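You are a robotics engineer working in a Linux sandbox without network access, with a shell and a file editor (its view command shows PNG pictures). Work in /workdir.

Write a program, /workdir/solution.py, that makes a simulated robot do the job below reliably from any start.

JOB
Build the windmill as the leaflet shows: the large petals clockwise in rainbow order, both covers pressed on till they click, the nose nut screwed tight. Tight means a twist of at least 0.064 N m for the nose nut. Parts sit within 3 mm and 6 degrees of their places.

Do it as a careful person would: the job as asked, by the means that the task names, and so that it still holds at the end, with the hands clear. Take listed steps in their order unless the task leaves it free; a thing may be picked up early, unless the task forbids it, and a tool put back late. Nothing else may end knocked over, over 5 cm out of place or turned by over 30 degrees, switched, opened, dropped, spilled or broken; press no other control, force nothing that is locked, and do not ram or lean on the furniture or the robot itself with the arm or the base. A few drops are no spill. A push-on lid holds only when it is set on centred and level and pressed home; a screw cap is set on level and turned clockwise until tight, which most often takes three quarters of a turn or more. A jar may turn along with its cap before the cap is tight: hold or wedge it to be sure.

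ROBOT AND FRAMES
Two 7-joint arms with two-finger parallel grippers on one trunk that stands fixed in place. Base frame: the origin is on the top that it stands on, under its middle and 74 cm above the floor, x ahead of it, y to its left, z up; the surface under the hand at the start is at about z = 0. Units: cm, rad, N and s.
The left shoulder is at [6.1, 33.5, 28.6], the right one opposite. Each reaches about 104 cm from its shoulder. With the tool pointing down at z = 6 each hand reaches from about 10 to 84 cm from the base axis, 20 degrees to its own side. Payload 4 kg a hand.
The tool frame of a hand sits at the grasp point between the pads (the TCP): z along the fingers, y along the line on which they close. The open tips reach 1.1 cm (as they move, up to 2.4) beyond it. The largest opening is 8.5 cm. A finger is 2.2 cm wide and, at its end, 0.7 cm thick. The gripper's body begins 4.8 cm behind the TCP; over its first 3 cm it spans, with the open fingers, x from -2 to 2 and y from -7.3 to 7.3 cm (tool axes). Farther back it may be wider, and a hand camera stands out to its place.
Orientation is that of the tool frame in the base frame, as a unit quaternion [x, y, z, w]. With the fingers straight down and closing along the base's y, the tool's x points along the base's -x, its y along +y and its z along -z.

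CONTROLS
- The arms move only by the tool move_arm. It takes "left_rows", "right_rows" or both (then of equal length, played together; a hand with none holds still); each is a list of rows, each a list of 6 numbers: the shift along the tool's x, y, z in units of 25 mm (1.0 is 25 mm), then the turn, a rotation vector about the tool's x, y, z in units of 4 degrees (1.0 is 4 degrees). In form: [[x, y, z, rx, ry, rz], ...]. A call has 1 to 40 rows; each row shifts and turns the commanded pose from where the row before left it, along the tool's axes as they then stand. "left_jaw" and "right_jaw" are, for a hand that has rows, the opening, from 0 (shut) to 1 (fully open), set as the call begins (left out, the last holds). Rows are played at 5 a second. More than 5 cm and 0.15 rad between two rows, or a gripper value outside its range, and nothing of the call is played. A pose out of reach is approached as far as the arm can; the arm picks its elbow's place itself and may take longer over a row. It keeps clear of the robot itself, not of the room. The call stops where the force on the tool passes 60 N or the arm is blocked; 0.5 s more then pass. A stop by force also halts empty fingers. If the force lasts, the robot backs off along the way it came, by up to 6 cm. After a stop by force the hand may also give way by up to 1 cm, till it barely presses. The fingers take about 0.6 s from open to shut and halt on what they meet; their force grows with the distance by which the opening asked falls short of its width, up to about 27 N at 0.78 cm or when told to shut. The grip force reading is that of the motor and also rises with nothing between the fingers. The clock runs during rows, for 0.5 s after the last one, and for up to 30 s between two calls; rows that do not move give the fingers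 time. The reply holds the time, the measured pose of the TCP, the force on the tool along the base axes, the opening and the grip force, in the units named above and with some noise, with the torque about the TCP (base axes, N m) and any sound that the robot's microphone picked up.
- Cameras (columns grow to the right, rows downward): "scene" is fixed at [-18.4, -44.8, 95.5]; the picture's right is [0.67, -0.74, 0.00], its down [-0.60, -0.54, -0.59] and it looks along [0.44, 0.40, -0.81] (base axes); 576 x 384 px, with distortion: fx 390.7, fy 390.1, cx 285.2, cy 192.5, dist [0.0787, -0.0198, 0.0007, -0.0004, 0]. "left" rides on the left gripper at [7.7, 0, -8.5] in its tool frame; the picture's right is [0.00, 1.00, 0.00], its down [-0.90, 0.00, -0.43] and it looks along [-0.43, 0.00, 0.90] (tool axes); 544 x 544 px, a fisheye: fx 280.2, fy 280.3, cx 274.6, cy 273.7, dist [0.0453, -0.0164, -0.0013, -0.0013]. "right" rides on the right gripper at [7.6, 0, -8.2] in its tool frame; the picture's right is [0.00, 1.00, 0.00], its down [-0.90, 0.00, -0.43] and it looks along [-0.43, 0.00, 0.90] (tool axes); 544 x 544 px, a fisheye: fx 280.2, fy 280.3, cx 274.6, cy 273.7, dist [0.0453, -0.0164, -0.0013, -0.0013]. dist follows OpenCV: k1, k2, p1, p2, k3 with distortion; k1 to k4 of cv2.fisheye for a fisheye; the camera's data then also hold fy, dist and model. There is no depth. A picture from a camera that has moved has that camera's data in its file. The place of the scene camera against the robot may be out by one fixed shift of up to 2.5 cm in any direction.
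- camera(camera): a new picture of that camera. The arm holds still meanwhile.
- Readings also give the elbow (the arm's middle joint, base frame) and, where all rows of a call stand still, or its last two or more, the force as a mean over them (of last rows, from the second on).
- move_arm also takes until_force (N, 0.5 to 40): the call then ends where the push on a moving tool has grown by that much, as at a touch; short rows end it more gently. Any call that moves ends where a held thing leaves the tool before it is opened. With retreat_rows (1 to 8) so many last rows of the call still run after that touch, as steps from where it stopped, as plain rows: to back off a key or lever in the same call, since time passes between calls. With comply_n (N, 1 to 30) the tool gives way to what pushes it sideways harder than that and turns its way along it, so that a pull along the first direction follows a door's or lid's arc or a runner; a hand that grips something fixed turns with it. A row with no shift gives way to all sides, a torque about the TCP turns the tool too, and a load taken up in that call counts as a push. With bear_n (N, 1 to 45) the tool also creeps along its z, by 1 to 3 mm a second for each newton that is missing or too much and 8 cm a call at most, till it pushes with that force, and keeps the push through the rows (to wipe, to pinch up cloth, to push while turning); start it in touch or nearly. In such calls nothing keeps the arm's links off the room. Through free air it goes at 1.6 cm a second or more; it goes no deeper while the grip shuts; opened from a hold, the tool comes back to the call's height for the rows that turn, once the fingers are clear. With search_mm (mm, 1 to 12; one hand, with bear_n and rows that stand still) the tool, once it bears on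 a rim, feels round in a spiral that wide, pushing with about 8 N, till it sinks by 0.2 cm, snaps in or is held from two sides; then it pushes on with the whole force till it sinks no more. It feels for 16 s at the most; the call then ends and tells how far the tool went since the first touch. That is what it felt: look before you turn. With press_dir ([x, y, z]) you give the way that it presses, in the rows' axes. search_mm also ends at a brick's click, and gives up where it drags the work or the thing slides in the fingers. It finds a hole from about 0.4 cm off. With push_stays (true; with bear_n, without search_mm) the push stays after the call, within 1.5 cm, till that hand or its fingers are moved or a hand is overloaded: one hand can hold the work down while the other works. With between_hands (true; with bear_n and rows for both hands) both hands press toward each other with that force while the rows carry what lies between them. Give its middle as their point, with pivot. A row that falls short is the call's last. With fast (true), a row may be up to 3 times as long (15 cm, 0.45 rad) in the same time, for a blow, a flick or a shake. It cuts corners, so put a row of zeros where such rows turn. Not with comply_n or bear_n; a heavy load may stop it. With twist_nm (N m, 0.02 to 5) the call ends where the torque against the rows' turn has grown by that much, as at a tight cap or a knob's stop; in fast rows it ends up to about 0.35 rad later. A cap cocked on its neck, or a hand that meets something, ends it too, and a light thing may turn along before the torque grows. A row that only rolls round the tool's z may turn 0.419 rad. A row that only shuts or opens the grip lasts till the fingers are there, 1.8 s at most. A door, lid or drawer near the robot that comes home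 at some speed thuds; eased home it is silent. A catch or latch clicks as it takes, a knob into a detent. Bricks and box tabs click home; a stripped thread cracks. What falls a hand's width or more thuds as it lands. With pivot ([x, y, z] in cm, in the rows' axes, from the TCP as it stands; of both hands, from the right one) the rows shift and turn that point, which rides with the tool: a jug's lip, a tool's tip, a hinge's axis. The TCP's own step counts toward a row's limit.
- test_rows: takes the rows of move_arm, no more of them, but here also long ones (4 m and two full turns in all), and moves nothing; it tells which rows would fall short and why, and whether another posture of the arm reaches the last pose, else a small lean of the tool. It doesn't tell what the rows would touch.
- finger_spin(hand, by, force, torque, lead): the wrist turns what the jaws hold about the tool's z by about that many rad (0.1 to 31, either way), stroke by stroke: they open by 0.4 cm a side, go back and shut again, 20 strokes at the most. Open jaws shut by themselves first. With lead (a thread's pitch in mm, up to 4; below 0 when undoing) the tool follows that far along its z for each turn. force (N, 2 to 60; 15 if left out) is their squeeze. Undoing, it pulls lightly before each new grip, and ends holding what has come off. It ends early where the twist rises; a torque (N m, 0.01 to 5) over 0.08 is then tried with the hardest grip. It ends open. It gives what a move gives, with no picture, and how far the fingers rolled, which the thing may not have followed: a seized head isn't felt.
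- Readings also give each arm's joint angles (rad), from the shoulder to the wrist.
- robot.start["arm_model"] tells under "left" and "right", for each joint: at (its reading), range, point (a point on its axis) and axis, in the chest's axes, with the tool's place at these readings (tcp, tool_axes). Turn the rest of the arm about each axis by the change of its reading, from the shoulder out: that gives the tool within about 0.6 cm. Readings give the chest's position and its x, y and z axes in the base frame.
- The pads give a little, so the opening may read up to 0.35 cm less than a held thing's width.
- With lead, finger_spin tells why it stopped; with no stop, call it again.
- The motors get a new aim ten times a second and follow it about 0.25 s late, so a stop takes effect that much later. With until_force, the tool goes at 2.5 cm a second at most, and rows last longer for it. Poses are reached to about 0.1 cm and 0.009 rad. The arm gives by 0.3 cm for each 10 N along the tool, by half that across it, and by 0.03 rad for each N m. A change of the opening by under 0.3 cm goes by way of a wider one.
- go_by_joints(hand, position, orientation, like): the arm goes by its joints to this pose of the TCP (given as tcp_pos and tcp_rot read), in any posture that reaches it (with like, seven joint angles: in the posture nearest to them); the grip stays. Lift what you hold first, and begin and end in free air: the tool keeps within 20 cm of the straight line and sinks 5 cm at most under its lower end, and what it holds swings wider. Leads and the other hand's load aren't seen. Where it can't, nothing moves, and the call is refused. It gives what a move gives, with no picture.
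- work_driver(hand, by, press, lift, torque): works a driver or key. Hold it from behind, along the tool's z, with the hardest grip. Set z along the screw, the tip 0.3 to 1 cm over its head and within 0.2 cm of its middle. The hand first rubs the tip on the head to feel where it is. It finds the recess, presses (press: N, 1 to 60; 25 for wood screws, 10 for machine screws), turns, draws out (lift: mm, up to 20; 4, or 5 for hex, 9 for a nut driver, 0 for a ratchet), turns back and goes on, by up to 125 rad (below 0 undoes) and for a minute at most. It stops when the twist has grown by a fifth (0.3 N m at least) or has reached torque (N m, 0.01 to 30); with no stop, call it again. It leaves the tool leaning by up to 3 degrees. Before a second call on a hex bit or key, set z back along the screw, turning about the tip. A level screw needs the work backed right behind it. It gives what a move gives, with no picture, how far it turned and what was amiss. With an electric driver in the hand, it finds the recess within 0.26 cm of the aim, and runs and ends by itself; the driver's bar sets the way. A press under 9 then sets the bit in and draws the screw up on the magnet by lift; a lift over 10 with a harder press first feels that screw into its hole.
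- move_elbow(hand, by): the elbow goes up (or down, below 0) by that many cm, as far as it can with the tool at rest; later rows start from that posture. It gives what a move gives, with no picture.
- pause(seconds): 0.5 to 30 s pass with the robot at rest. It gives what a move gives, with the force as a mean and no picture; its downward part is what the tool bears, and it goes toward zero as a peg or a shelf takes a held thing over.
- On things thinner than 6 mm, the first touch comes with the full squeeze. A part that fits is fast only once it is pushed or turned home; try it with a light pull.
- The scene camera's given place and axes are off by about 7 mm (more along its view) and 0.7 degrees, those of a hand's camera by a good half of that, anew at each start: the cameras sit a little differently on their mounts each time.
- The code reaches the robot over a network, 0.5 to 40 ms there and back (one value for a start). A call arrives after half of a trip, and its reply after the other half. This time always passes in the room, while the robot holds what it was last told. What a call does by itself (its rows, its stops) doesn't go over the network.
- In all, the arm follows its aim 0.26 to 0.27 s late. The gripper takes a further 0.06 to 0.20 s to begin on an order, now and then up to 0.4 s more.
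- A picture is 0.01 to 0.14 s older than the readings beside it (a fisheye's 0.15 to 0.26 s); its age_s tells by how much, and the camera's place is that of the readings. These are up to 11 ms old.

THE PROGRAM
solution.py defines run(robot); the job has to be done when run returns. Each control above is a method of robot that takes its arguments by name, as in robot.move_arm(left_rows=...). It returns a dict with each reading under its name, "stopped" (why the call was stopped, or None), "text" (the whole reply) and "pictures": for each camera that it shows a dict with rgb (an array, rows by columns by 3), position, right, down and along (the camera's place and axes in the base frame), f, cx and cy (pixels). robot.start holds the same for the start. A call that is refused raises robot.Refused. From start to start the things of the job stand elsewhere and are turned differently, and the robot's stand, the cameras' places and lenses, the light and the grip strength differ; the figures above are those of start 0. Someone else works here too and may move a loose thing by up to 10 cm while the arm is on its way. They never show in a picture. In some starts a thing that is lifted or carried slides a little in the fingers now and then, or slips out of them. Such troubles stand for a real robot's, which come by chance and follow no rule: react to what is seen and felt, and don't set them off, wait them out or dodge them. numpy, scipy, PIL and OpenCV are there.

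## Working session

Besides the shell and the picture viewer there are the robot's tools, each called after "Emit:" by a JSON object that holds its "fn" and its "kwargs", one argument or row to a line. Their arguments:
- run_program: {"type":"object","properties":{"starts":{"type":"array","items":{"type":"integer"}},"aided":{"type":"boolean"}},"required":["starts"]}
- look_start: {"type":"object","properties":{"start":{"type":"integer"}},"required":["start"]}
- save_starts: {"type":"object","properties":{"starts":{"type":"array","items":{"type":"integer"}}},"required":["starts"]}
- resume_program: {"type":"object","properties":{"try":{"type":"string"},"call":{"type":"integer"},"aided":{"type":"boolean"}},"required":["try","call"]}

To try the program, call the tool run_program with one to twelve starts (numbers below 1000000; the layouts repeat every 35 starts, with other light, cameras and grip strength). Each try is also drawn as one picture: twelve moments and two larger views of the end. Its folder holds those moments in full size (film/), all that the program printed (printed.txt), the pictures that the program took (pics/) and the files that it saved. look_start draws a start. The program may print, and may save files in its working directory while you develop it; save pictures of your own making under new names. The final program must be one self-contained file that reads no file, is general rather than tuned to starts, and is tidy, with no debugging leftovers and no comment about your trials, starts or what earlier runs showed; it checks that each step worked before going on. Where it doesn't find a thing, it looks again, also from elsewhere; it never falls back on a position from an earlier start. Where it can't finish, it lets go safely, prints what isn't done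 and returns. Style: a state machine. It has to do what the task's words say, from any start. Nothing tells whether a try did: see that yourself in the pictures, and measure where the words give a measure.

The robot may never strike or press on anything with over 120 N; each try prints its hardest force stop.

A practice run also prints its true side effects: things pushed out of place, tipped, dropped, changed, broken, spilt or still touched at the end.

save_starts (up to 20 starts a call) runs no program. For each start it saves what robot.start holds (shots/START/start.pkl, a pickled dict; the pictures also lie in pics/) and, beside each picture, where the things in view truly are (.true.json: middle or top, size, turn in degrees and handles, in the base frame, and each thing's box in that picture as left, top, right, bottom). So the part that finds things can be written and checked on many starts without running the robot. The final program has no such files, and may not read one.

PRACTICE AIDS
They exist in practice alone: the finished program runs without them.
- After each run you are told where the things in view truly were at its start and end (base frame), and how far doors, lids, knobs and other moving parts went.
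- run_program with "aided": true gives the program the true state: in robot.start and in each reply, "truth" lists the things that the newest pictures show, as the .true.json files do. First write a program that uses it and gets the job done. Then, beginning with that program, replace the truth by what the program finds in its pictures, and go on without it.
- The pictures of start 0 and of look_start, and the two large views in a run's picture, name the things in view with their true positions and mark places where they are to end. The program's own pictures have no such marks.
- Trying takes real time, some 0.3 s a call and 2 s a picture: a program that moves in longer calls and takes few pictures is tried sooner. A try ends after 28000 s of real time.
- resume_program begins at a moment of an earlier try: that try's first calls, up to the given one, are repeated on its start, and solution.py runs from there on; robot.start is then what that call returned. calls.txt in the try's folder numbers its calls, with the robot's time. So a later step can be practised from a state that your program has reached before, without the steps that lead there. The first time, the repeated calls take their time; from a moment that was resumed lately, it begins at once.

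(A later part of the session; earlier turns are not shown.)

```bash
cd /workdir && cat src/f_find.py src/g_bench.py
```

```text
# ----------------------------------------------------------------------------------------------
# Finding the things on the table
# ----------------------------------------------------------------------------------------------

def share(views, points, colours):
    """For each row of points, the share of those in sight that show one of the colours."""
    hits = seen = 0
    for view in views:
        pixels = view.pixels(points)
        shown = ~lookup(view.blind, pixels)
        hits = hits + (shown & np.isin(lookup(view.colours, pixels), colours)).sum(-1)
        seen = seen + shown.sum(-1)
    return hits / np.maximum(seen, points.shape[-2] / 2)


def placed(poses, points):
    return points @ np.swapaxes(poses[:, :3, :3], 1, 2) + poses[:, None, :3, 3]


def around(place, span, turns):
    steps = np.linspace(-span, span, 9)
    return np.array([place @ shift(x, y) @ turn(Z * rad(a)) for x in steps for y in steps for a in turns])


def patches(mask):
    """The middles and sizes of a mask's patches."""
    stats, centres = cv2.connectedComponentsWithStats(mask.astype(np.uint8))[2:]
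    return zip(centres[1:], stats[1:, cv2.CC_STAT_AREA])


def find_cradle(views):
    """The cradle is a dark plate under the stick's green block."""
    plate = box(np.arange(4.5, 16.5), (-2.7, -2.1, 2.1, 2.7), [0.58])
    beside = box(np.arange(-2, 17, 2), (-4.3, 4.3), [0])
    block = box((-0.8, 0.6, 1.2, 1.9), (-0.8, 0.8), [AXLE_FOOT])

    def scores(poses):
        return (share(views, placed(poses, plate), BROWN) + share(views, placed(poses, block), GREEN)
                - share(views, placed(poses, beside), BROWN))

    spots = []
    for view in views:
        for pixel, size in patches(grown(grown((view.colours == GREEN) & ~view.blind, -1), 1)):
            spot, right, down = view.on_level(pixel + np.array([[0, 0], [1, 0], [0, 1]]), AXLE_FOOT)
            if view.rays(pixel)[2] < -0.4 and 2 < size * length(np.cross(right - spot, down - spot)) < 16:
                spots.append(spot)
    if not spots:
        return None
    poses = np.array([shift(*s[:2]) @ turn(Z * rad(a)) @ shift(-0.55) for s in spots for a in range(0, 360, 6)])
    poses = around(poses[scores(poses).argmax()], 1.2, (-3, -1.5, 0, 1.5, 3))
    marks = scores(poses)
    if marks.max() < 1.1:
        return None
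    return refine(Thing("cradle", CRADLE, None, poses[marks.argmax()]), views, slack=STANDING)


def find_leaflet(views, cradle):
    """The leaflet stands behind the cradle, to the left: it is where the wood ends."""
    foot = np.r_[box([-9.65], np.arange(-21, 22, 3), [0]), box(np.arange(-8, 0, 1.5), (-21, 21), [0])]
    out = np.where(foot[:, :1] < -9, -X, np.sign(foot[:, 1:2]) * Y)
    place = cradle.pose @ shift(30, 29)
    for span in (8, 2.4, 0.8):
        poses = around(place, span, np.linspace(-span, span, 5) * 1.5)
        outside, inside = (share(views, placed(poses, foot + k * span * out), (WOOD, BROWN)) for k in (0.3, -0.3))
        place = poses[(outside - inside).argmax()]
    return refine(Thing("leaflet", LEAFLET, None, place), views, slack=STANDING)


def find_racks(views, cradle):
    """The three low racks stand beside the cradle."""
    racks = []
    for shape, place in ((LARGE_RACK, shift(-0.5, 19)), (LARGE_RACK, shift(-0.5, -19)),
                         (SMALL_RACK, shift(14.5, -17) @ turn(Z * np.pi / 2))):
        poses = around(cradle.pose @ place, 1.6, (-2, 0, 2))
        marks = share(views, placed(poses, shape.skin[0]), BROWN)
        racks.append(refine(Thing("rack", shape, BROWN, poses[marks.argmax()]), views, slack=STANDING))
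    return racks


class Table:
    """The table as the views show it together, cell by cell, a little above its top."""

    CELL, LEVEL = 0.4, 0.9

    def __init__(self, views, low, high, screens):
        self.low, self.screens = np.asarray(low)[:2], screens
        counts = ((np.asarray(high)[:2] - self.low) / self.CELL).astype(int)
        cells = self.spot(np.stack(np.meshgrid(*map(np.arange, counts)), -1))
        self.votes = np.zeros(cells.shape[:2] + (PURPLE + 1,))
        for view in views:
            pixels, sight = view.pixels(cells), view.eye - cells
            weight = ~lookup(view.blind | view.covered(screens), pixels) * unit(sight)[..., 2] ** 2 / length(sight)
            self.votes += weight[..., None] * np.eye(PURPLE + 1)[lookup(view.colours, pixels)]
        self.votes /= self.votes.sum(-1, keepdims=True) + 0.002

    def spot(self, cell):
        return np.concatenate([self.low + cell * self.CELL, np.full_like(cell[..., :1], self.LEVEL, float)], -1)

    def spots(self, thing, known):
        """Where a patch of about the right size has the thing's colour and belongs to nothing known."""
        taken = np.zeros(self.votes.shape[:2], bool)
        for other in known:
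            if other.colour in (*AKIN.get(thing.colour, ()), thing.colour, None):
                cells = np.round((other.cloud[:, :2] - self.low) / self.CELL).astype(int)
                cells = cells[((cells >= 0) & (cells < taken.shape[::-1])).all(1)]
                taken[cells[:, 1], cells[:, 0]] = True
        votes = self.votes[..., thing.colour] + (thing.colour == WHITE) * self.votes[..., BLACK]
        area = length(thing.shape.skin[1]).sum() / 4
        return [self.spot(middle) for middle, size in patches((votes > 0.4) & ~grown(taken, 1))
                if 0.12 < size * self.CELL ** 2 / area < 4]


def clearest(views, spot, known, count):
    """The views that show a spot best, from different sides."""
    around_it = spot + circle(2.0, 0, 8)
    marks = np.array([(~lookup(v.blind | v.covered(known), v.pixels(around_it))).mean() ** 2
                      * unit(v.eye - spot)[2] ** 0.5 / length(v.eye - spot) for v in views])
    sights, chosen = np.array([unit(v.eye - spot) for v in views]), []
    while len(chosen) < count and marks.max() > 0.002:
        chosen.append(views[marks.argmax()])
        marks *= np.clip(length(sights - sights[marks.argmax()]) / 0.35, 0, 1)
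    return chosen


def neighbours(spot, things, reach):
    return [t for t in things if length(t.middle - spot) < t.shape.radius + reach]


def fill(thing, views, others):
    """The share of the thing's outline that shows its colour, and how many pixels were looked at."""
    own = whole = 0
    for view in views:
        shown = view.silhouette(thing.shape, thing.pose, -1) & ~view.blind
        matching = view.showing(thing.colour)
        own += (shown & matching).sum()
        whole += (shown & (matching | ~view.covered(others))).sum()
    return own / max(whole, 1), whole


def likeness(thing, views, others):
    """From 0 to 1, how well the views bear the thing out, by its edges and by its colour."""
    edges, count = support(thing, views, others)
    return edges * fill(thing, views, others)[0] * min(count / 25, 1)


def overlaps(thing, others):
    skin = apply(thing.pose, thing.shape.skin[0])
    return any((other.distances(skin) < 0.1).mean() > 0.3 for other in others)


def search(thing, spot, views, known, upright):
    """The poses near a spot that explain the views best, as (likeness, pose)."""
    shape, random = thing.shape, np.random.default_rng(3)
    windows = []
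    for view in views:
        evidence = np.where(view.showing(thing.colour), 1.0, np.where(view.colours == WOOD, -1.0, -0.6))
        taken = view.covered([k for k in known if k.colour == thing.colour])
        windows.append(Window(view, np.where(view.blind | taken, -0.05, evidence).astype(np.float32), spot,
                              1.5 * shape.radius + 2))

    def score(poses):
        return sum(w.scores(shape, poses) for w in windows) * (1 - 0.02 * lowest_point(shape, poses))

    def settle(poses, ceiling=2.6):
        if upright:
            return np.array([shift(*p[:2, 3]) for p in poses])
        lowest = lowest_point(shape, poses)
        poses[:, 2, 3] += np.clip(lowest, 0, ceiling) - lowest
        return poses

    turns = np.array([(turn(Z * rad(a)) @ rest)[:3, :3] for rest in shape.rests for a in range(0, 360, 12)])
    turns = turns[:1].repeat(200, 0) if upright else np.r_[turns.repeat(6, 0), Rotation.random(1200, random).as_matrix()]
    poses = np.array([pose(spot - r @ shape.middle, r) for r in turns])
    poses[:, :2, 3] += random.normal(size=(len(poses), 2)) * (0.2 + 0.1 * shape.radius)
    rounds = [(120, 10, 1), (60, 15, 1), (40, 20, 0.6), (25, 25, 0.4), (20, 25, 0.2)]
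    poses = climb(shape, settle(poses, 0), score, settle, rounds[3:] if upright else rounds)
    near = neighbours(spot, known, shape.radius + 8)
    if fill(thing.at(poses[0]), views, near)[0] < 0.6:
        return []
    poses = [poses[0] @ turn(Z * a) for a in shape.phases] if upright else poses[:3]
    fits = [refine(thing.at(p), views, near, STANDING if upright else FREE) for p in poses]
    return [(likeness(fit, views, near), fit.pose) for fit in fits if not overlaps(fit, near)]


SURE, LIKELY = 0.55, 0.42


def find(thing, table, views, known):
    """The pose in which the thing lies on the table, or None. Round things are first tried upright."""
    found = []
    for upright in (False,) if thing.shape.blades else (True, False):
        handicap = 0.1 if found else 0.0
        for spot in table.spots(thing, known):
            chosen = clearest(views, spot, table.screens, 3)
            if len(chosen) > 1:
                found += [(mark - handicap, place) for mark, place in search(thing, spot, chosen, known, upright)]
        found = sorted((pair for pair in found if pair[0] > LIKELY), key=lambda pair: -pair[0])
        if found and found[0][0] > SURE:
            break
    return found[0][1] if found else None


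# ----------------------------------------------------------------------------------------------
# What is known of the work: which parts lie where, which are built in, and where the rest belong
# ----------------------------------------------------------------------------------------------

RAINBOW = {"red": RED, "orange": ORANGE, "yellow": YELLOW, "green": GREEN, "blue": BLUE, "purple": PURPLE}
LEVELS = {COLLAR: AXLE_FOOT, LARGE_HUB: 4.0, LARGE_COVER: 7.5, SMALL_HUB: 9.0, SMALL_COVER: 12.5, NUT: 14.0}
HUBS = {LARGE_PETAL: LARGE_HUB, SMALL_PETAL: SMALL_HUB}
SPINS = [turn(Z * rad(a)) for a in range(0, 360, 15)]
TABLE_LOW, TABLE_HIGH = np.array([-41, -61, 0]), np.array([41.5, 63, 0])


def kit():
    """The parts, in the leaflet's order."""
    return [Thing("collar", COLLAR, BLACK), Thing("large hub", LARGE_HUB, WHITE),
            *(Thing(f"{name} petal", LARGE_PETAL, colour) for name, colour in RAINBOW.items()),
            Thing("large cover", LARGE_COVER, YELLOW), Thing("small hub", SMALL_HUB, TEAL),
            *(Thing(f"small petal {k}", SMALL_PETAL, WHITE) for k in (1, 2, 3)),
            Thing("small cover", SMALL_COVER, BLUE), Thing("nose nut", NUT, RED)]


class Bench:
    """A part has no pose while it is lost or in a hand."""

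    def __init__(self):
        self.parts, self.built = kit(), []
        self.sockets, self.last_seen = {}, {}
        self.axle = self.leaflet = None
        self.stands = [Thing("mast", MAST, None, np.eye(4))]
        self.stands += [Thing("plinth", PLINTH, None, shift(6, y)) for y in (33, -33)]
        self.fixtures = []

    @property
    def foot(self):
        return self.axle.pose[:3, 3]

    @property
    def loose(self):
        return [p for p in self.parts if p not in self.built and p.pose is not None]

    def others(self, part=None):
        return self.stands + self.fixtures + [p for p in self.parts if p.pose is not None and p is not part]

    def near(self, part, reach=12):
        return neighbours(part.middle, self.others(part), part.shape.radius + reach)

    def hub_of(self, petal):
        return next(p for p in self.parts if p.shape is HUBS[petal.shape])

    def petals_of(self, hub):
        return [p for p in self.built if HUBS.get(p.shape) is hub.shape]

    def free_sockets(self, petal):
        """The sockets that a petal may go in. Clockwise from above, their numbers fall."""
        hub = self.hub_of(petal)
        taken = [self.sockets[p] for p in self.petals_of(hub)]
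        if petal.shape is LARGE_PETAL and taken:
            order = list(RAINBOW.values())
            return [(taken[0] + order.index(self.petals_of(hub)[0].colour) - order.index(petal.colour)) % 6]
        return [k for k in range(len(SOCKETS[hub.shape])) if k not in taken]

    def seats(self, part):
        """The poses in which a part may end."""
        if part.shape in HUBS:
            hub = self.hub_of(part)
            return [hub.pose @ SOCKETS[hub.shape][k] for k in self.free_sockets(part)]
        return [shift(*self.foot[:2], LEVELS[part.shape]) @ spin for spin in SPINS]

    def build_in(self, part, seat):
        if part.shape in HUBS:
            hub = self.hub_of(part)
            self.sockets[part] = int(np.argmin([gap(hub.pose @ s, seat)[0] for s in SOCKETS[hub.shape]]))
        part.pose = seat
        self.built.append(part)

    def lose(self, part, spot=None):
        self.last_seen[part] = part.middle if spot is None else spot
        part.pose = None

    def calibrate(self, cradle, views):
        """Places the fixed things, and with them the cameras on their mounts."""
        cradle = refine(cradle, views, slack=STANDING)
        self.axle, self.leaflet = Thing("axle", AXLE, None, cradle.pose), find_leaflet(views, cradle)
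        self.fixtures = [cradle, self.axle, self.leaflet, *find_racks(views, cradle)]
        for reach in (5, 4, 3, 2, 1.6):
            adjust_mounts(self.fixtures, [STANDING] * len(self.fixtures), views, reach)

    def find_parts(self, parts, views):
        """Looks for these parts all over the table: the coloured ones first, and big before small."""
        table = Table(views, self.foot + TABLE_LOW, self.foot + TABLE_HIGH, [self.leaflet] + self.stands + self.built)
        for part in sorted(parts, key=lambda p: (p.colour in (WHITE, BLACK), -p.shape.radius)):
            part.pose = find(part, table, views, self.others(part))

    def notice(self, view, screens):
        """Gives up the loose parts that the view does not show where they were."""
        for part in self.loose:
            if length(part.middle - view.eye) < 45:
                whole = view.silhouette(part.shape, part.pose, -1).sum()
                matching, shown = fill(part, [view], self.others(part) + screens)
                if shown > max(0.6 * whole, 40) and matching < 0.55:
                    self.lose(part)

    def follow_hub(self, hub, views, screens):
        """Finds how far a hub has turned on the axle, and its petals with it. Tells whether it was seen."""
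        petals = self.petals_of(hub)
        others = self.near(hub) + screens
        slack = np.array([0.02, 0.02, 0.03, 0.002, 0.002, 0.3])
        fits = [refine(hub, views, others, slack)]
        if likeness(fits[0], views, others) < SURE:
            half = np.pi / len(SOCKETS[hub.shape])
            fits += [refine(hub.at(hub.pose @ turn(Z * a)), views, others, slack) for a in np.arange(-half, half, rad(8))]
        marks = [likeness(fit, views, others) for fit in fits]
        if max(marks) < 0.3:
            return None
        seen = fits[int(np.argmax(marks))].pose
        change = hub.pose @ turn(Z * (yaw_of(seen) - yaw_of(hub.pose))) @ inverse(hub.pose)
        for thing in [hub] + petals:
            thing.pose = change @ thing.pose
        return seen
```

```bash
cd /workdir && cat src/h_chain.py src/i_arm.py
```

```text
# ----------------------------------------------------------------------------------------------
# The arms: kinematics, room to move, paths
# ----------------------------------------------------------------------------------------------

UPPER_ARM, FOREARM, HAND_LENGTH = 42.08, 31.43, 30.95
JOINT_MAX = np.array([3.05, 2.19, 3.05, 2.53, 3.05, 2.04, 3.05])
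JOINT_MIN = np.array([-3.05, -2.19, -3.05, 0.25, -3.05, -2.04, -3.05])
HALF_TURN = np.diag([-1.0, -1.0, 1.0])
HAND_BALLS = np.array([[0, 0, -26, 5], [0, 0, -21, 4.8], [0, 0, -16, 4.8], [0, 0, -11, 4.4], [0, 0, -6.5, 3.2],
                       [0, 4.8, -7, 2.7], [0, -4.8, -7, 2.7], [0, 4.8, -4, 2.7], [0, -4.8, -4, 2.7],
                       [8, 0, -9.8, 2.4], [-4, 0, -10, 2.8], [5.6, 2.5, -15.5, 2.8], [5.6, -2.5, -15.5, 2.8]])
ARM_RADII = np.array([5, 5, 5, 5, 6.2, 5, 4.8, 4.8, 4.8, 5.4])


def about(axis, angle):
    """Rotation matrices about y (axis 1) or z (axis 2), for an array of angles."""
    i, j = (axis + 1) % 3, (axis + 2) % 3
    out = np.zeros(np.shape(angle) + (3, 3))
    out[..., axis, axis] = 1
    out[..., i, i] = out[..., j, j] = np.cos(angle)
    out[..., j, i] = np.sin(angle)
    out[..., i, j] = -np.sin(angle)
    return out


def joint_margin(q):
    return np.minimum(JOINT_MAX - q, q - JOINT_MIN).min(-1)


class Chain:
    """The kinematics of one arm. All methods but follow take arrays of postures or poses."""

    def __init__(self, side):
        self.sign = 1 if side == "left" else -1
        self.shoulder = np.array([6.0, 33.0 * self.sign, 28.58])
        self.senses = np.array([-self.sign, 1, self.sign, 1, self.sign, 1, self.sign])

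    def forward(self, q):
        """The tool's pose, the elbow, the wrist and the joints' axes."""
        angles = np.asarray(q) * self.senses
        frames = list(itertools.accumulate((about(2 - k % 2, angles[..., k]) for k in range(7)), np.matmul))
        aside = -0.64 * self.sign * frames[2][..., 1]
        elbow = self.shoulder + 1.18 * self.sign * frames[0][..., 1] + UPPER_ARM * frames[1][..., 2] + aside
        wrist = elbow + aside + FOREARM * frames[3][..., 2]
        tool = np.zeros(angles.shape[:-1] + (4, 4))
        tool[..., :3, :3] = frames[6] @ HALF_TURN
        tool[..., :3, 3] = wrist + HAND_LENGTH * frames[5][..., 2]
        tool[..., 3, 3] = 1
        axes = np.stack([frames[k][..., 2 - k % 2] * self.senses[k] for k in range(7)], -2)
        return tool, elbow, wrist, axes

    def backward(self, tool, swivel, wrist_flip):
        """The postures that reach a pose, with the elbow swung out of the upright plane by the swivel."""
        centre = tool[..., :3, 3] - HAND_LENGTH * tool[..., :3, 2]
        shoulder, wrist = self.shoulder, centre
        for _ in range(3):
            span, along = length(wrist - shoulder), unit(wrist - shoulder)
            bend = np.arccos(np.clip((span ** 2 - UPPER_ARM ** 2 - FOREARM ** 2) / (2 * UPPER_ARM * FOREARM), -1, 1))
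            rise = np.arctan2(FOREARM * np.sin(bend), UPPER_ARM + FOREARM * np.cos(bend))[..., None]
            level = unit(np.cross(Z, along))
            out = np.cross(along, level) * np.cos(swivel)[..., None] + level * np.sin(swivel)[..., None]
            upper, hinge = along * np.cos(rise) + out * np.sin(rise), np.cross(out, along)
            ahead = np.where(np.cross(upper, hinge)[..., 2] < 0, -1, 1)
            first = np.arctan2(ahead * upper[..., 1], ahead * upper[..., 0])
            across = about(2, first)[..., 1]
            shoulder, wrist = self.shoulder + 1.18 * self.sign * across, centre + 1.28 * self.sign * hinge
        third = np.arctan2((np.cross(across, hinge) * upper).sum(-1), (across * hinge).sum(-1))
        forearm = np.stack([np.cross(hinge, upper), hinge, upper], -1) @ about(1, bend)
        m = np.swapaxes(forearm, -1, -2) @ tool[..., :3, :3] @ HALF_TURN
        angles = (first, ahead * np.arccos(np.clip(upper[..., 2], -1, 1)), third, bend,
                  np.arctan2(wrist_flip * m[..., 1, 2], wrist_flip * m[..., 0, 2]),
                  wrist_flip * np.arccos(np.clip(m[..., 2, 2], -1, 1)),
                  np.arctan2(wrist_flip * m[..., 2, 1], -wrist_flip * m[..., 2, 0]))
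        return np.stack(np.broadcast_arrays(*angles), -1) * self.senses

    def follow(self, q, goal):
        """The postures on the tool's straight way to a goal, each the least change from the last."""
        trail = [np.asarray(q, float)]
        for target in between(self.forward(q)[0], goal, 1.5, 0.08) + [goal]:
            tool, elbow, wrist, axes = self.forward(trail[-1])
            levers = tool[:3, 3] - np.array([self.shoulder] * 2 + [elbow] * 2 + [wrist] * 3)
            jacobian = np.r_[np.cross(axes, levers).T / 30, axes.T]
            error = np.r_[(target - tool)[:3, 3] / 30, turn_vector(target @ inverse(tool))]
            trail.append(trail[-1] + jacobian.T @ np.linalg.solve(jacobian @ jacobian.T + 1e-4 * np.eye(6), error))
        return np.array(trail)

    def balls(self, q, on_hand):
        """Centres and radii of balls that cover the arm, with the given ones (in the tool frame) at the end."""
        tool, elbow, wrist, _ = self.forward(q)
        arm = [self.shoulder + (elbow - self.shoulder) * k for k in (0.3, 0.48, 0.65, 0.83, 1)]
        arm += [elbow + (wrist - elbow) * k for k in (0.2, 0.4, 0.6, 0.8, 1)]
        hand = on_hand[:, :3] @ np.swapaxes(tool[..., :3, :3], -1, -2) + tool[..., None, :3, 3]
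        return np.concatenate([np.stack(arm, -2), hand], -2), np.r_[ARM_RADII, on_hand[:, 3]]


def between(start, goal, step, angle):
    """Evenly spaced poses on the straight way from one pose to another, the goal included."""
    spin = turn_vector(inverse(start) @ goal)
    way = goal[:3, 3] - start[:3, 3]
    n = max(1, math.ceil(max(length(way) / step, length(spin) / angle)))
    return [moved(start @ turn(spin * k / n), way * k / n) for k in range(1, n + 1)]


def to_box(points, low, high):
    return length(np.maximum(np.maximum(low - points, points - high), 0))


def to_post(points, foot, top):
    return to_box(points, np.r_[foot[:2], 0], np.r_[foot[:2], top])


class Room:
    """What the arms keep away from. The walls are known by their distance from the cradle."""

    LEFT_WALL, FAR_WALL = 64.5, 43.0

    def __init__(self):
        self.axle = None
        self.leaflet = None
        self.rotor_top = 0.0

    def to_walls(self, points):
        if self.axle is None:
            return np.minimum(41 - points[..., 1], 68 - points[..., 0])
        return np.minimum(self.axle[1] + self.LEFT_WALL - points[..., 1], self.axle[0] + self.FAR_WALL - points[..., 0])

    def to_leaflet(self, points):
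        if self.leaflet is not None:
            return LEAFLET.distances(apply(inverse(self.leaflet), points))
        if self.axle is None:
            return to_box(points, (47, -99, 0), (99, 99, 27))
        return to_box(points, self.axle + [18, 3, 0], self.axle + [45, 58, 27])

    def to_mast(self, points):
        foot = np.minimum(to_post(points, np.zeros(2), 1) - 5.2, to_box(points, (-12, -3.5, 0), (7.2, 3.5, 10)))
        return np.minimum(foot, to_post(points, (-2, 0), 120) - 2.5)

    def to_windmill(self, points):
        if self.axle is None:
            return points[..., 2] - 17
        aside = length(points[..., :2] - self.axle[:2])
        rotor = np.hypot(np.maximum(aside - 13.5, 0), np.maximum(points[..., 2] - self.rotor_top, 0))
        return np.minimum(to_post(points, self.axle, 16) - 1.3, rotor)

    def to_furniture(self, points):
        return np.minimum(np.minimum(self.to_walls(points), self.to_leaflet(points)), self.to_mast(points))


class Trouble(Exception):
    """A step did not go as planned."""


ABOVE_PARTS = 5.5
PARKED = np.array([0, -0.3, 0, 1.0, 0, 1.2, np.pi / 2])
UPWARD = np.array([0, 2, 0, 0.6, 0, 0, 0])
SWIVELS, WRIST_FLIPS = (a.ravel() for a in np.meshgrid(np.radians(np.arange(-75, 76, 12.5)), [1, -1]))


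class Arm:
    """One arm with its gripper and camera. load is the thing that it holds, placed in the tool frame."""

    def __init__(self, robot, side, room):
        self.robot, self.side, self.room = robot, side, room
        self.chain, self.camera = Chain(side), Camera(robot.start, side)
        self.other = self.load = self.grip = None
        self.read(robot.start)

    def read(self, reply):
        self.tool, self.q = tool_pose(reply, self.side), np.array(reply[self.side + "_joint angles"])
        self.opening = reply[self.side + "_gripper_width"]
        self.force = np.array(reply[self.side + "_contact_force"])

    def call(self, control, **arguments):
        try:
            reply = getattr(self.robot, control)(**arguments)
        except self.robot.Refused as refusal:
            raise Trouble(f"{control} was refused: {refusal}") from None
        self.read(reply)
        self.other.read(reply)
        return reply

    @property
    def carried(self):
        return self.load.at(self.tool @ self.load.pose)

    @property
    def gripper(self):
        return Thing("gripper", gripper_in_view(self.opening), None, self.tool)

    def supposing(self, **changes):
        """A stand-in for planning, with some of the arm's state changed."""
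        stand_in = copy.copy(self)
        vars(stand_in).update(changes)
        return stand_in

    @property
    def alone(self):
        """A stand-in that plans as if the other arm were parked."""
        return self.supposing(other=self.other.supposing(q=PARKED, load=None))

    def look(self):
        readings = self.call("pause", seconds=0.5)
        return View({**readings, "pictures": self.robot.camera(camera=self.side)["pictures"]}, self.camera)

    # Room to move

    def hand_balls(self):
        tip, half = finger_reach(min(self.opening, FULL_OPENING)), self.opening / 2 + 0.6
        balls = [HAND_BALLS, [[0, side * half, tip - back, 1.7] for side in (-1, 1) for back in (1.1, 3)]]
        if self.load:
            points = self.load.cloud
            cells = np.unique(np.floor(points / 2.5), axis=0, return_inverse=True)[1].ravel()
            for cell in (points[cells == k] for k in range(cells.max() + 1)):
                balls.append([[*cell.mean(0), length(cell - cell.mean(0)).max()]])
        return np.concatenate(balls)

    def clearance(self, q, hand=None, with_other=True):
        """The least distance to anything, for each posture. Without hand balls, the gripper is left out."""
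        centres, radii = self.chain.balls(q, HAND_BALLS[:3] if hand is None else hand)
        floor = centres[..., 2] - (3.0 if hand is None else ABOVE_PARTS)
        near = np.minimum(np.minimum(self.room.to_furniture(centres), self.room.to_windmill(centres)), floor)
        near = np.minimum(near, to_post(centres, self.other.chain.shoulder, 30) - 6.5)
        near[..., 5:] = np.minimum(near[..., 5:], to_post(centres[..., 5:, :], self.chain.shoulder, 30) - 6.5)
        own = length(centres[..., 10:, None, :] - centres[..., None, :4, :]).min(-1) - 6
        near[..., 10:] = np.minimum(near[..., 10:], own)
        theirs, their_radii = self.other.chain.balls(self.other.q, self.other.hand_balls() if with_other else HAND_BALLS[:3])
        apart = cdist(centres.reshape(-1, 3), theirs) - their_radii - 1.5
        return (np.minimum(near, apart.min(1).reshape(near.shape)) - radii).min(-1)

    def postures(self, tools, hand=None):
        """For each pose, all postures that were tried, and the strain of each (infinite where it is no good)."""
        q = self.chain.backward(np.asarray(tools)[:, None], SWIVELS, WRIST_FLIPS)
        margin = joint_margin(q)
        good = margin > 0.07
        clear = self.clearance(q[good], hand)
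        strain = np.full(margin.shape, np.inf)
        strain[good] = np.where(clear > 0, 0.3 * np.maximum(3 - clear, 0), np.inf)
        strain += 0.6 * np.abs(SWIVELS) + 5 * np.maximum(0.35 - margin, 0) + 3 * np.maximum(0.4 - np.abs(q[..., 5]), 0)
        return q, strain + 0.5 * (WRIST_FLIPS < 0)

    def effort(self, q):
        return 0.35 * np.abs(q - self.q).max(-1) + 0.1 * np.abs(q - self.q).sum(-1)

    def route(self, goal):
        """Postures between which the joints can run straight from here to the goal, or None."""
        hand, ends = self.hand_balls(), np.array([self.q, goal])
        at_ends = self.clearance(ends, hand)

        def free(a, b):
            line = np.linspace(a, b, int(np.abs(b - a).max() / 0.05) + 3, axis=-2)
            from_ends = np.abs(line[..., None, :] - ends).max(-1)
            needed = np.minimum((at_ends - 0.3 + 6 * from_ends).min(-1), 1.5 - 0.1 * attempt)
            return (self.clearance(line, hand) > needed).all(-1)

        def shortened(way):
            if len(way) == 1:
                return []
            k = next(k for k in range(len(way) - 1, 0, -1) if k == 1 or free(way[0], way[k]))
            return [way[k]] + shortened(way[k:])

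        random = np.random.default_rng(2)
        trees = [[self.q]], [[goal]]
        for attempt in range(10):
            tips = [np.array([branch[-1] for branch in tree]) for tree in trees]
            detours = [np.array([np.abs(np.diff(b, axis=0)).max(1).sum() for b in tree]) for tree in trees]
            lengths = 1.5 * cdist(*tips, "chebyshev") + detours[0][:, None] + detours[1]
            for i, j in zip(*np.unravel_index(np.argsort(lengths, axis=None)[:40], lengths.shape)):
                if free(tips[0][i], tips[1][j]):
                    return shortened(trees[0][i] + trees[1][j][::-1])
            vias = self.q + (goal - self.q) * np.clip(random.uniform(-0.3, 1.3, (50, 1)), 0, 1)
            vias += 0.1 * (attempt + 1) * (random.normal(size=vias.shape) - np.outer(random.random(50), UPWARD))
            vias = vias[(joint_margin(vias) > 0.07) & (self.clearance(vias, hand) > 1.5)]
            for tree, tip, detour in zip(trees, tips, detours) if len(vias) else ():
                near = (cdist(vias, tip, "chebyshev") + 0.5 * detour).argmin(1)
                tree += [tree[k] + [via] for via, k, good in zip(vias, near, free(tip[near], vias)) if good]
        return None

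    # Moves

    def travel(self, route):
        for q in route:
            self._swing(self.q, q)

    def go(self, goal):
        route = self.route(goal)
        if not route:
            raise Trouble(f"the {self.side} arm has no free way")
        self.travel(route)

    def _swing(self, start, goal):
        """Goes by the joints, in stretches that keep the tool near its straight way."""
        way = self.chain.forward(np.linspace(start, goal, 15))[0][:, :3, 3]
        stray = length(way - np.linspace(way[0], way[-1], 15)).max()
        if stray > 13 or way[:, 2].min() < min(way[0, 2], way[-1, 2]) - 3 or np.abs(goal - start).max() > 2.8:
            self._swing(start, (start + goal) / 2)
            return self._swing((start + goal) / 2, goal)
        target = self.chain.forward(goal)[0]
        for _ in range(3):
            reply = self.call("go_by_joints", hand=self.side, position=target[:3, 3].tolist(), like=goal.tolist(),
                              orientation=Rotation.from_matrix(target[:3, :3]).as_quat().tolist())
            if reply["stopped"]:
                raise Trouble(f"the {self.side} arm was stopped: {reply['stopped']}")
            if gap(self.tool, target)[0] < 1.0:
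                return None
        raise Trouble(f"the {self.side} arm did not arrive")

    def go_to_one_of(self, tools, costs):
        """Goes to the pose that is best by its cost and by the arm's ease; tells whether there was one."""
        q, strain = self.postures(tools, self.hand_balls())
        total = strain + self.effort(q) + np.asarray(costs)[:, None]
        for k in np.argsort(total, axis=None)[:8]:
            route = np.isfinite(total.flat[k]) and self.route(q.reshape(-1, 7)[k])
            if route:
                self.travel(route)
                return True
        return False

    def park(self):
        goal = np.r_[PARKED[:6], np.clip(self.q[6], -2.5, 2.5)]
        if np.abs(self.q - goal).max() > 0.25:
            self.go(goal)

    def glide(self, *goals, step=1.5, opening=None, **limits):
        """Moves the tool straight through the goals, from where it is measured to be."""
        poses = [self.tool]
        for goal in goals:
            poses += between(poses[-1], goal, step, 0.06 * step)
        rows = [(untwist(inverse(a) @ b) / np.repeat([2.5, rad(4)], 3)).tolist() for a, b in zip(poses, poses[1:])]
        for k in range(0, len(rows), 40):
            reply = self.play(rows[k:k + 40], opening, **limits)
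            if reply["stopped"]:
                break
        return reply

    def settle(self, goal, **limits):
        """Glides to a pose slowly, and makes up for what it fell short."""
        for _ in range(2):
            reply = self.glide(goal, step=0.4, **limits)
            distance, angle = gap(self.tool, goal)
            if reply["stopped"] or distance < 0.03 and angle < 0.005:
                break

    def rise(self, least=0.0):
        """Goes straight up until the hand is in free air."""
        hand, trail, height = self.hand_balls(), [self.q], 0.0
        while height < least or self.clearance(trail[-1], hand) < 0.5 and height < 20:
            further = self.chain.follow(trail[-1], moved(self.tool, (height + 1) * Z))
            if joint_margin(further[-1]) < 0.03 or self.clearance(further[-1]) < min(self.clearance(self.q), 0) - 0.5:
                break
            trail, height = further, height + 1
        if height:
            self.glide(moved(self.tool, min(height, 2) * Z), moved(self.tool, height * Z))

    def play(self, rows, opening=None, **limits):
        jaw = {} if opening is None else {self.side + "_jaw": float(np.clip(opening / FULL_OPENING, 0, 1))}
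        return self.call("move_arm", **{self.side + "_rows": rows}, **jaw, **limits)

    def set_opening(self, opening):
        return self.play([[0.0] * 6] * 3, opening)


def looking(arm, spot, distance, yaw, lean):
    """The tool pose from which the camera has a spot a little above the middle of its picture."""
    axes = turn(Z * yaw) @ turn(-Y * lean) @ DOWN
    sight = np.array([-math.sin(rad(14)), 0, math.cos(rad(14))])
    return moved(axes, spot - apply(axes, arm.camera.mount[:3, 3] + distance * sight))


def look_at(arm, spot, distance, side=None, lean=0.0):
    """Takes a picture of a spot from as near the wished side and distance as the arm can get.

    The side is an angle; at zero the camera looks back toward the arm's shoulder."""
    back = math.atan2(*(arm.chain.shoulder - spot)[1::-1]) + (side or 0)
    choices = list(itertools.product(np.radians(np.arange(-180, 180, 15)), (-0.25, 0, 0.25), (1, 1.25, 1.6)))
    tools = [looking(arm, spot, distance * far, back + yaw, lean + more) for yaw, more, far in choices]
    costs = [(0 if side is None else 2 * abs(yaw)) + 2.5 * abs(more) + 3 * (far - 1) for yaw, more, far in choices]
    return arm.look() if arm.go_to_one_of(tools, costs) else None
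```

```bash
cd /workdir && cat src/j_plan.py
```

```text
# ----------------------------------------------------------------------------------------------
# Grips and plans
# ----------------------------------------------------------------------------------------------

PAD = 1.1
PLAY, RELEASE = 0.9, 0.6
PASSING_COST, RESTING_COST = 12, 18


@dataclass(eq=False)
class Grip:
    """pose: the tool in the part's frame. fitting: the part can be built in with this grip."""

    pose: np.ndarray
    width: float
    cost: float
    fitting: bool

    @property
    def opening(self):
        return min(self.width + PLAY, FULL_OPENING)


def pinch(frame, width, lean, cost, fitting):
    """A grip across the frame's y, from its z, with the pads' lowest corners level with its origin.

    With a lean above zero the hand leans toward x, and its camera rides on top."""
    side = 1 if lean >= 0 else -1
    inset = max(PAD - 1.2 * abs(lean), 0.3)
    tool = frame @ shift(side * inset) @ turn(Y * lean) @ DOWN @ shift(side * PAD, 0, -finger_reach(width))
    return Grip(tool, width, cost, fitting)


def edge_pinches(outline, width, depth, cost):
    """Grips on a sheet, from all round its edge."""
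    normal = ring_normal(outline)
    for before, point, after in list(zip(np.roll(outline, 2, 0), outline, np.roll(outline, -2, 0)))[::3]:
        out = unit(np.cross(after - before, normal))
        for side in (normal, -normal):
            yield pinch(pose(point - depth * out, np.array([np.cross(side, out), side, out]).T), width, 0, cost, False)


def face_pinches(petal, frame, width, span, height):
    """Grips on two faces of a petal's head or peg, from all round, as deep as the blade, table and socket allow."""
    points = apply(inverse(frame), np.r_[petal.shape.cloud, petal.shape.points])
    blade = points[np.abs(np.abs(points[:, 1]) - width / 2 - 0.94) < 0.9]
    face = box(np.linspace(-span / 2, span / 2, 15), [0], np.linspace(0, height, 15))
    offsets = np.arange(-1.5, 1.51, 0.05)

    def clearing(plane, aside, margin):
        """How far back the fingertips stay to clear a plane, given as the row that yields heights above it."""
        return (margin - plane[3] - offsets * plane[0] + PAD * abs(plane[0]) + aside * abs(plane[1])) / plane[2]

    for lean in np.radians(np.arange(-180, 180, 12)):
        axes, fitting = turn(Y * lean), height > 0 and abs(lean) < rad(62)
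        table = (petal.pose @ frame @ axes)[2]
        (u, _, v), (face_u, _, face_v) = apply(axes.T, blade).T, apply(axes.T, face).T
        tips = np.maximum(np.where(np.abs(u - offsets[:, None]) < PAD + 0.15, v + 0.18, -9).max(1), face_v.min() + 0.35)
        if fitting:
            tips = np.maximum(tips, clearing(axes[2], 0, 0.3))
        if table[2] > 0.3:
            tips = np.maximum(tips, clearing(table, (width + PLAY) / 2 + 0.7, 0.15))
        contact = ((np.abs(face_u - offsets[:, None]) < PAD) & (face_v > tips[:, None])).mean(1)
        k = np.argmax(contact - 0.04 * np.abs(offsets - face_u.mean()))
        for side in (0, np.pi) if contact[k] > 0.12 else ():
            tool = frame @ axes @ shift(offsets[k], 0, tips[k] + finger_reach(width)) @ DOWN @ turn(Z * side)
            yield Grip(tool, width, 5 * max(0.7 - contact[k], 0) + min(abs(lean), 1), fitting)


def grips(part):
    shape = part.shape
    if shape.blades:
        return [*face_pinches(part, np.eye(4), HEAD_WIDTH, HEAD_LENGTH, HEAD_TOP),
                *face_pinches(part, turn(Z * np.pi / 2), HEAD_LENGTH, HEAD_WIDTH, HEAD_TOP),
                *face_pinches(part, turn(Z * np.pi / 2), 1.2, 0.78, -1.55),
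                *edge_pinches(shape.blades[0], 0.2, 2.0, 0.5)]
    width, floor = {COLLAR: (1.8, 0.17), NUT: (2.6, 0.2), LARGE_HUB: (2.2, 2.15), SMALL_HUB: (2.2, 2.15),
                    LARGE_COVER: (2.36, 0.47), SMALL_COVER: (2.36, 0.47)}[shape]
    found = [pinch(shift(z=floor), width, lean, 1.5 * abs(lean) + (lean < 0), shape is not NUT or lean == 0)
             for lean in np.radians([0, 12, 24, 33, 42, 52, 62, -35, -48, -60])]
    radius, height = shape.corners[:, 0].max(), shape.corners[:, 2].max()
    if 2 * radius < FULL_OPENING - 0.3:
        underside = shift(z=min(height - 0.2, 1.0)) @ turn(X * np.pi)
        found += [pinch(underside, 2 * radius, lean, 1 + abs(lean), False) for lean in np.radians([0, 30, 60])]
    if radius > 2:
        found += list(edge_pinches(circle(radius, 0.15), 0.3, 1.4, 2))[:2]
    return found


def hand_gap(tool, opening, points):
    """How near the gripper comes to the points, up to 1 cm."""
    local = apply(inverse(tool), points)
    local = local[(np.abs(local - [2, 0, -11]) < [8.5, 9, 14.5]).all(1)]
    return gripper_bulk(opening).distances(local).min(initial=1.0)


def off_table(tool, opening):
    corners = gripper_bulk(opening).corners
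    return (apply(tool, corners)[:, 2] > np.where(corners[:, 2] > -1, 0.08, 0.6)).all()


def crowding(way, opening, things):
    """How tight the gripper's way is among the things; infinite where it would touch one."""
    tools = [way[0]] + [t for a, b in zip(way, way[1:]) for t in between(a, b, 1.5, 0.1)]
    total = 0.0
    for thing in neighbours(way[0][:3, 3], things, 20):
        cloud = thing.cloud
        for tool in tools:
            least = hand_gap(tool, opening, cloud) if tool is tools[0] else min(least, hand_gap(tool, opening, cloud))
            if least < 0.08:
                return np.inf
        total += 3 * max(0.8 - least, 0)
    return total


def suits(part, tool, grip):
    """Whether the fingers come in past the part and close on nothing but the faces meant."""
    cloud = part.cloud
    return (hand_gap(tool, grip.width + 0.2, cloud) > 0.03
            and all(hand_gap(tool @ shift(z=-back), grip.opening, cloud) > 0.08 for back in (0, 1, 2)))


@dataclass(eq=False)
class Reach:
    """A straight way in from free air. way runs from the target outward; q is the posture at its outer end."""

    cost: float
    choice: int = -1
    way: list = None
    q: np.ndarray = None


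def way_out(arm, q, first):
    """The way from a posture, first along a vector and then up into free air, and the posture there."""
    hand = arm.hand_balls()
    way, trail = [arm.chain.forward(q)[0]], [q]
    for step in [first] + [3 * Z] * 6:
        way.append(moved(way[-1], step))
        trail = arm.chain.follow(trail[-1], way[-1])
        if joint_margin(trail).min() < 0.05 or arm.clearance(trail).min() < -0.5:
            break
        if arm.clearance(trail[-1], hand) > 0.5:
            return way, trail[-1]
    return None, None


def best_reach(arm, tools, costs, first_step, hindrance, limit=np.inf):
    """The cheapest of these tool poses that the arm can get to. hindrance(k, way) adds to a pose's cost."""
    best = Reach(limit)
    if not len(tools):
        return best
    q, strain = arm.postures(tools)
    total = strain + 0.3 * arm.effort(q) + np.asarray(costs)[:, None]
    for k in np.argsort(total.min(1)):
        if total[k].min() >= best.cost:
            break
        hindered = hindrance(k, [tools[k], moved(tools[k], first_step(k))])
        for j in np.argsort(total[k])[:5]:
            if total[k, j] + hindered >= best.cost:
                break
            way, outer = way_out(arm, q[k, j], first_step(k))
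            if way:
                best = Reach(total[k, j] + hindered, k, way, outer)
    return best


def backward(tool, distance):
    return -distance * tool[:3, 2]


def spins_of(shape):
    return SPINS[:1] if shape.blades else SPINS


def plan_pick(arm, part, grip, things, limit):
    """The best way for an arm to take this grip on a part."""
    tools = [part.pose @ spin @ grip.pose for spin in spins_of(part.shape)]
    tools = [t for t in tools if off_table(t, grip.opening) and off_table(t, grip.width)]

    def hindrance(k, way):
        if not suits(part, tools[k], grip):
            return np.inf
        return crowding(way, grip.opening, things) + crowding([way[0], moved(way[0], 7 * Z)], grip.width, things) / 4

    return best_reach(arm.supposing(opening=grip.opening), tools, [grip.cost + 0.8 * (1 + t[2, 2]) for t in tools],
                      lambda k: backward(tools[k], 8), hindrance, limit)


def plan_fit(arm, seats, things, costs=0.0, limit=np.inf):
    """The best way to bring a load straight down into one of the seats, and the empty hand back out."""
    load, width = arm.load, arm.grip.width
    tools = [seat @ inverse(load.pose) for seat in seats]
    costs = costs + np.array([0 if off_table(t, width + RELEASE) else np.inf for t in tools])
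    rise = AXLE_TOP + 3 - seats[0][2, 3] if load.shape in LEVELS and seats[0][2, 3] > 2 else 6

    def hindrance(k, way):
        way_back = [tools[k], moved(tools[k], backward(tools[k], 8))]
        return (crowding(way, width, things) + crowding(way_back, width + RELEASE, things)) / 2

    return best_reach(arm, tools, costs, lambda k: rise * Z, hindrance, limit)


def is_covered(part, things):
    """Whether the windmill's petals are in the way of lifting a part straight up."""
    lifted = np.concatenate([part.cloud[::4] + k * Z for k in np.arange(1, 9, 0.3)])
    above = [t for t in things if t.shape is ROTOR or t.shape in HUBS and t.pose[2, 3] > 5]
    return any(t.distances(lifted).min() < 0.15 for t in neighbours(part.middle, above, part.shape.radius + 6))


def partners(arm):
    """The fitting grips that a second hand can take on a load: (cost, grip, its pose in the first hand's frame)."""
    load, width, found = arm.load, arm.grip.width, []
    closed, opened = (gripper_bulk(w).cloud for w in (width, width + PLAY))
    for grip, spin in itertools.product(grips(load.at(shift(z=20))), spins_of(load.shape)[::3]):
        tool = load.pose @ spin @ grip.pose
        if grip.fitting and tool[2, 2] < 0.1 and grip.cost < 0.9:
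            least = min([hand_gap(tool @ shift(z=-back), grip.opening, closed) for back in (0, 1.5, 3, 6)]
                        + [hand_gap(tool, grip.width, opened - back * Z) for back in (0, 1.5, 3, 6)])
            if least > 0.25 and suits(load, tool, grip):
                found.append((2 * grip.cost + 4 * (1 - least) + abs(tool[2, 2] + 0.6), grip, tool))
    return sorted(found, key=lambda entry: entry[0])


def plan_take(arms, part, things, onward):
    """The best way to pick a part up, as (cost, arm, grip, reach). onward(arm, limit) is the cost of what follows."""
    best = (np.inf, None, None, None)
    for grip, arm in itertools.product(sorted(grips(part), key=lambda g: (not g.fitting, g.cost)), arms):
        idle = arm.alone
        reach = plan_pick(idle, part, grip, things, best[0])
        if reach.way:
            loaded = idle.supposing(load=part.at(inverse(grip.pose)), grip=grip, opening=grip.width)
            cost = reach.cost + onward(loaded, best[0] - reach.cost)
            if cost < best[0]:
                best = (cost, arm, grip, reach)
    return best


def resting_places(part, bench, near):
    """Poses on free stretches of the table, well away from the windmill, with their costs."""
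    shape = part.shape
    spots = box(np.arange(14, 62, 3), bench.foot[1] + np.arange(-51, 52, 3), [1])
    room = np.min([thing.distances(spots) - 4 * (thing.shape in (LEAFLET, PLINTH, MAST)) for thing in bench.others(part)], 0)
    room = np.minimum(room, length(spots[:, :2] - bench.foot[:2]) - 18) - shape.radius
    costs = 0.08 * length(spots - near) + np.maximum(4.5 - room, 0) + np.where(room > 1.5, 0, np.inf)
    seats, totals = [], []
    for k in np.argsort(costs)[:6]:
        for (order, rest), spin in itertools.product(enumerate(shape.rests), SPINS[::2]):
            seat = spin @ rest
            seats.append(moved(seat, [*(spots[k] - apply(seat, shape.middle))[:2], -lowest_point(shape, seat)]))
            totals.append(costs[k] + 8 * (order > 0))
    return seats, np.array(totals)


def plan_pass(giver, tool_in_giver, grip):
    """Where two hands can meet: (the giver's posture, the taker's reach), or None."""
    taker, random = giver.other, np.random.default_rng(4)
    theirs = backward(tool_in_giver, 1)
    side = unit(-Z - theirs) * giver.chain.sign
    up = unit(theirs - Z + 0.01 * np.cross(side, [0.6, 0.8, 0]))
    meeting = pose(giver.load.middle, np.array([np.cross(side, up), side, up]).T)
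    angles = random.normal(size=(500, 3)) * [0.45, 0.5, 0.2]
    places = [pose(random.uniform([20, -32, 10], [58, 32, 26]), r) for r in Rotation.from_euler("ZYX", angles).as_matrix()]
    tools = np.array(places) @ inverse(meeting)
    ready = taker.alone.supposing(opening=grip.opening)
    q, strain = giver.postures(tools, giver.hand_balls())
    total = strain.min(1) + ready.postures(tools @ tool_in_giver, ready.hand_balls())[1].min(1)
    total += np.array([0.15 * p[2, 3] + 3 * (length(p[:2, 3] - giver.room.axle[:2]) < 20) for p in places])
    for k in np.argsort(total)[:12]:
        posture, target = q[k, strain[k].argmin()], tools[k] @ tool_in_giver
        if np.isfinite(total[k]):
            waiting = giver.supposing(q=posture)
            reach = best_reach(ready.supposing(other=waiting), [target], [0], lambda _: backward(target, 11), lambda *_: 0)
            if reach.way:
                there = taker.supposing(q=taker.chain.follow(reach.q, target)[-1], opening=grip.width)
                if way_out(giver.supposing(other=there, load=None), posture, backward(tools[k], 11))[0]:
                    return posture, reach
    return None
```

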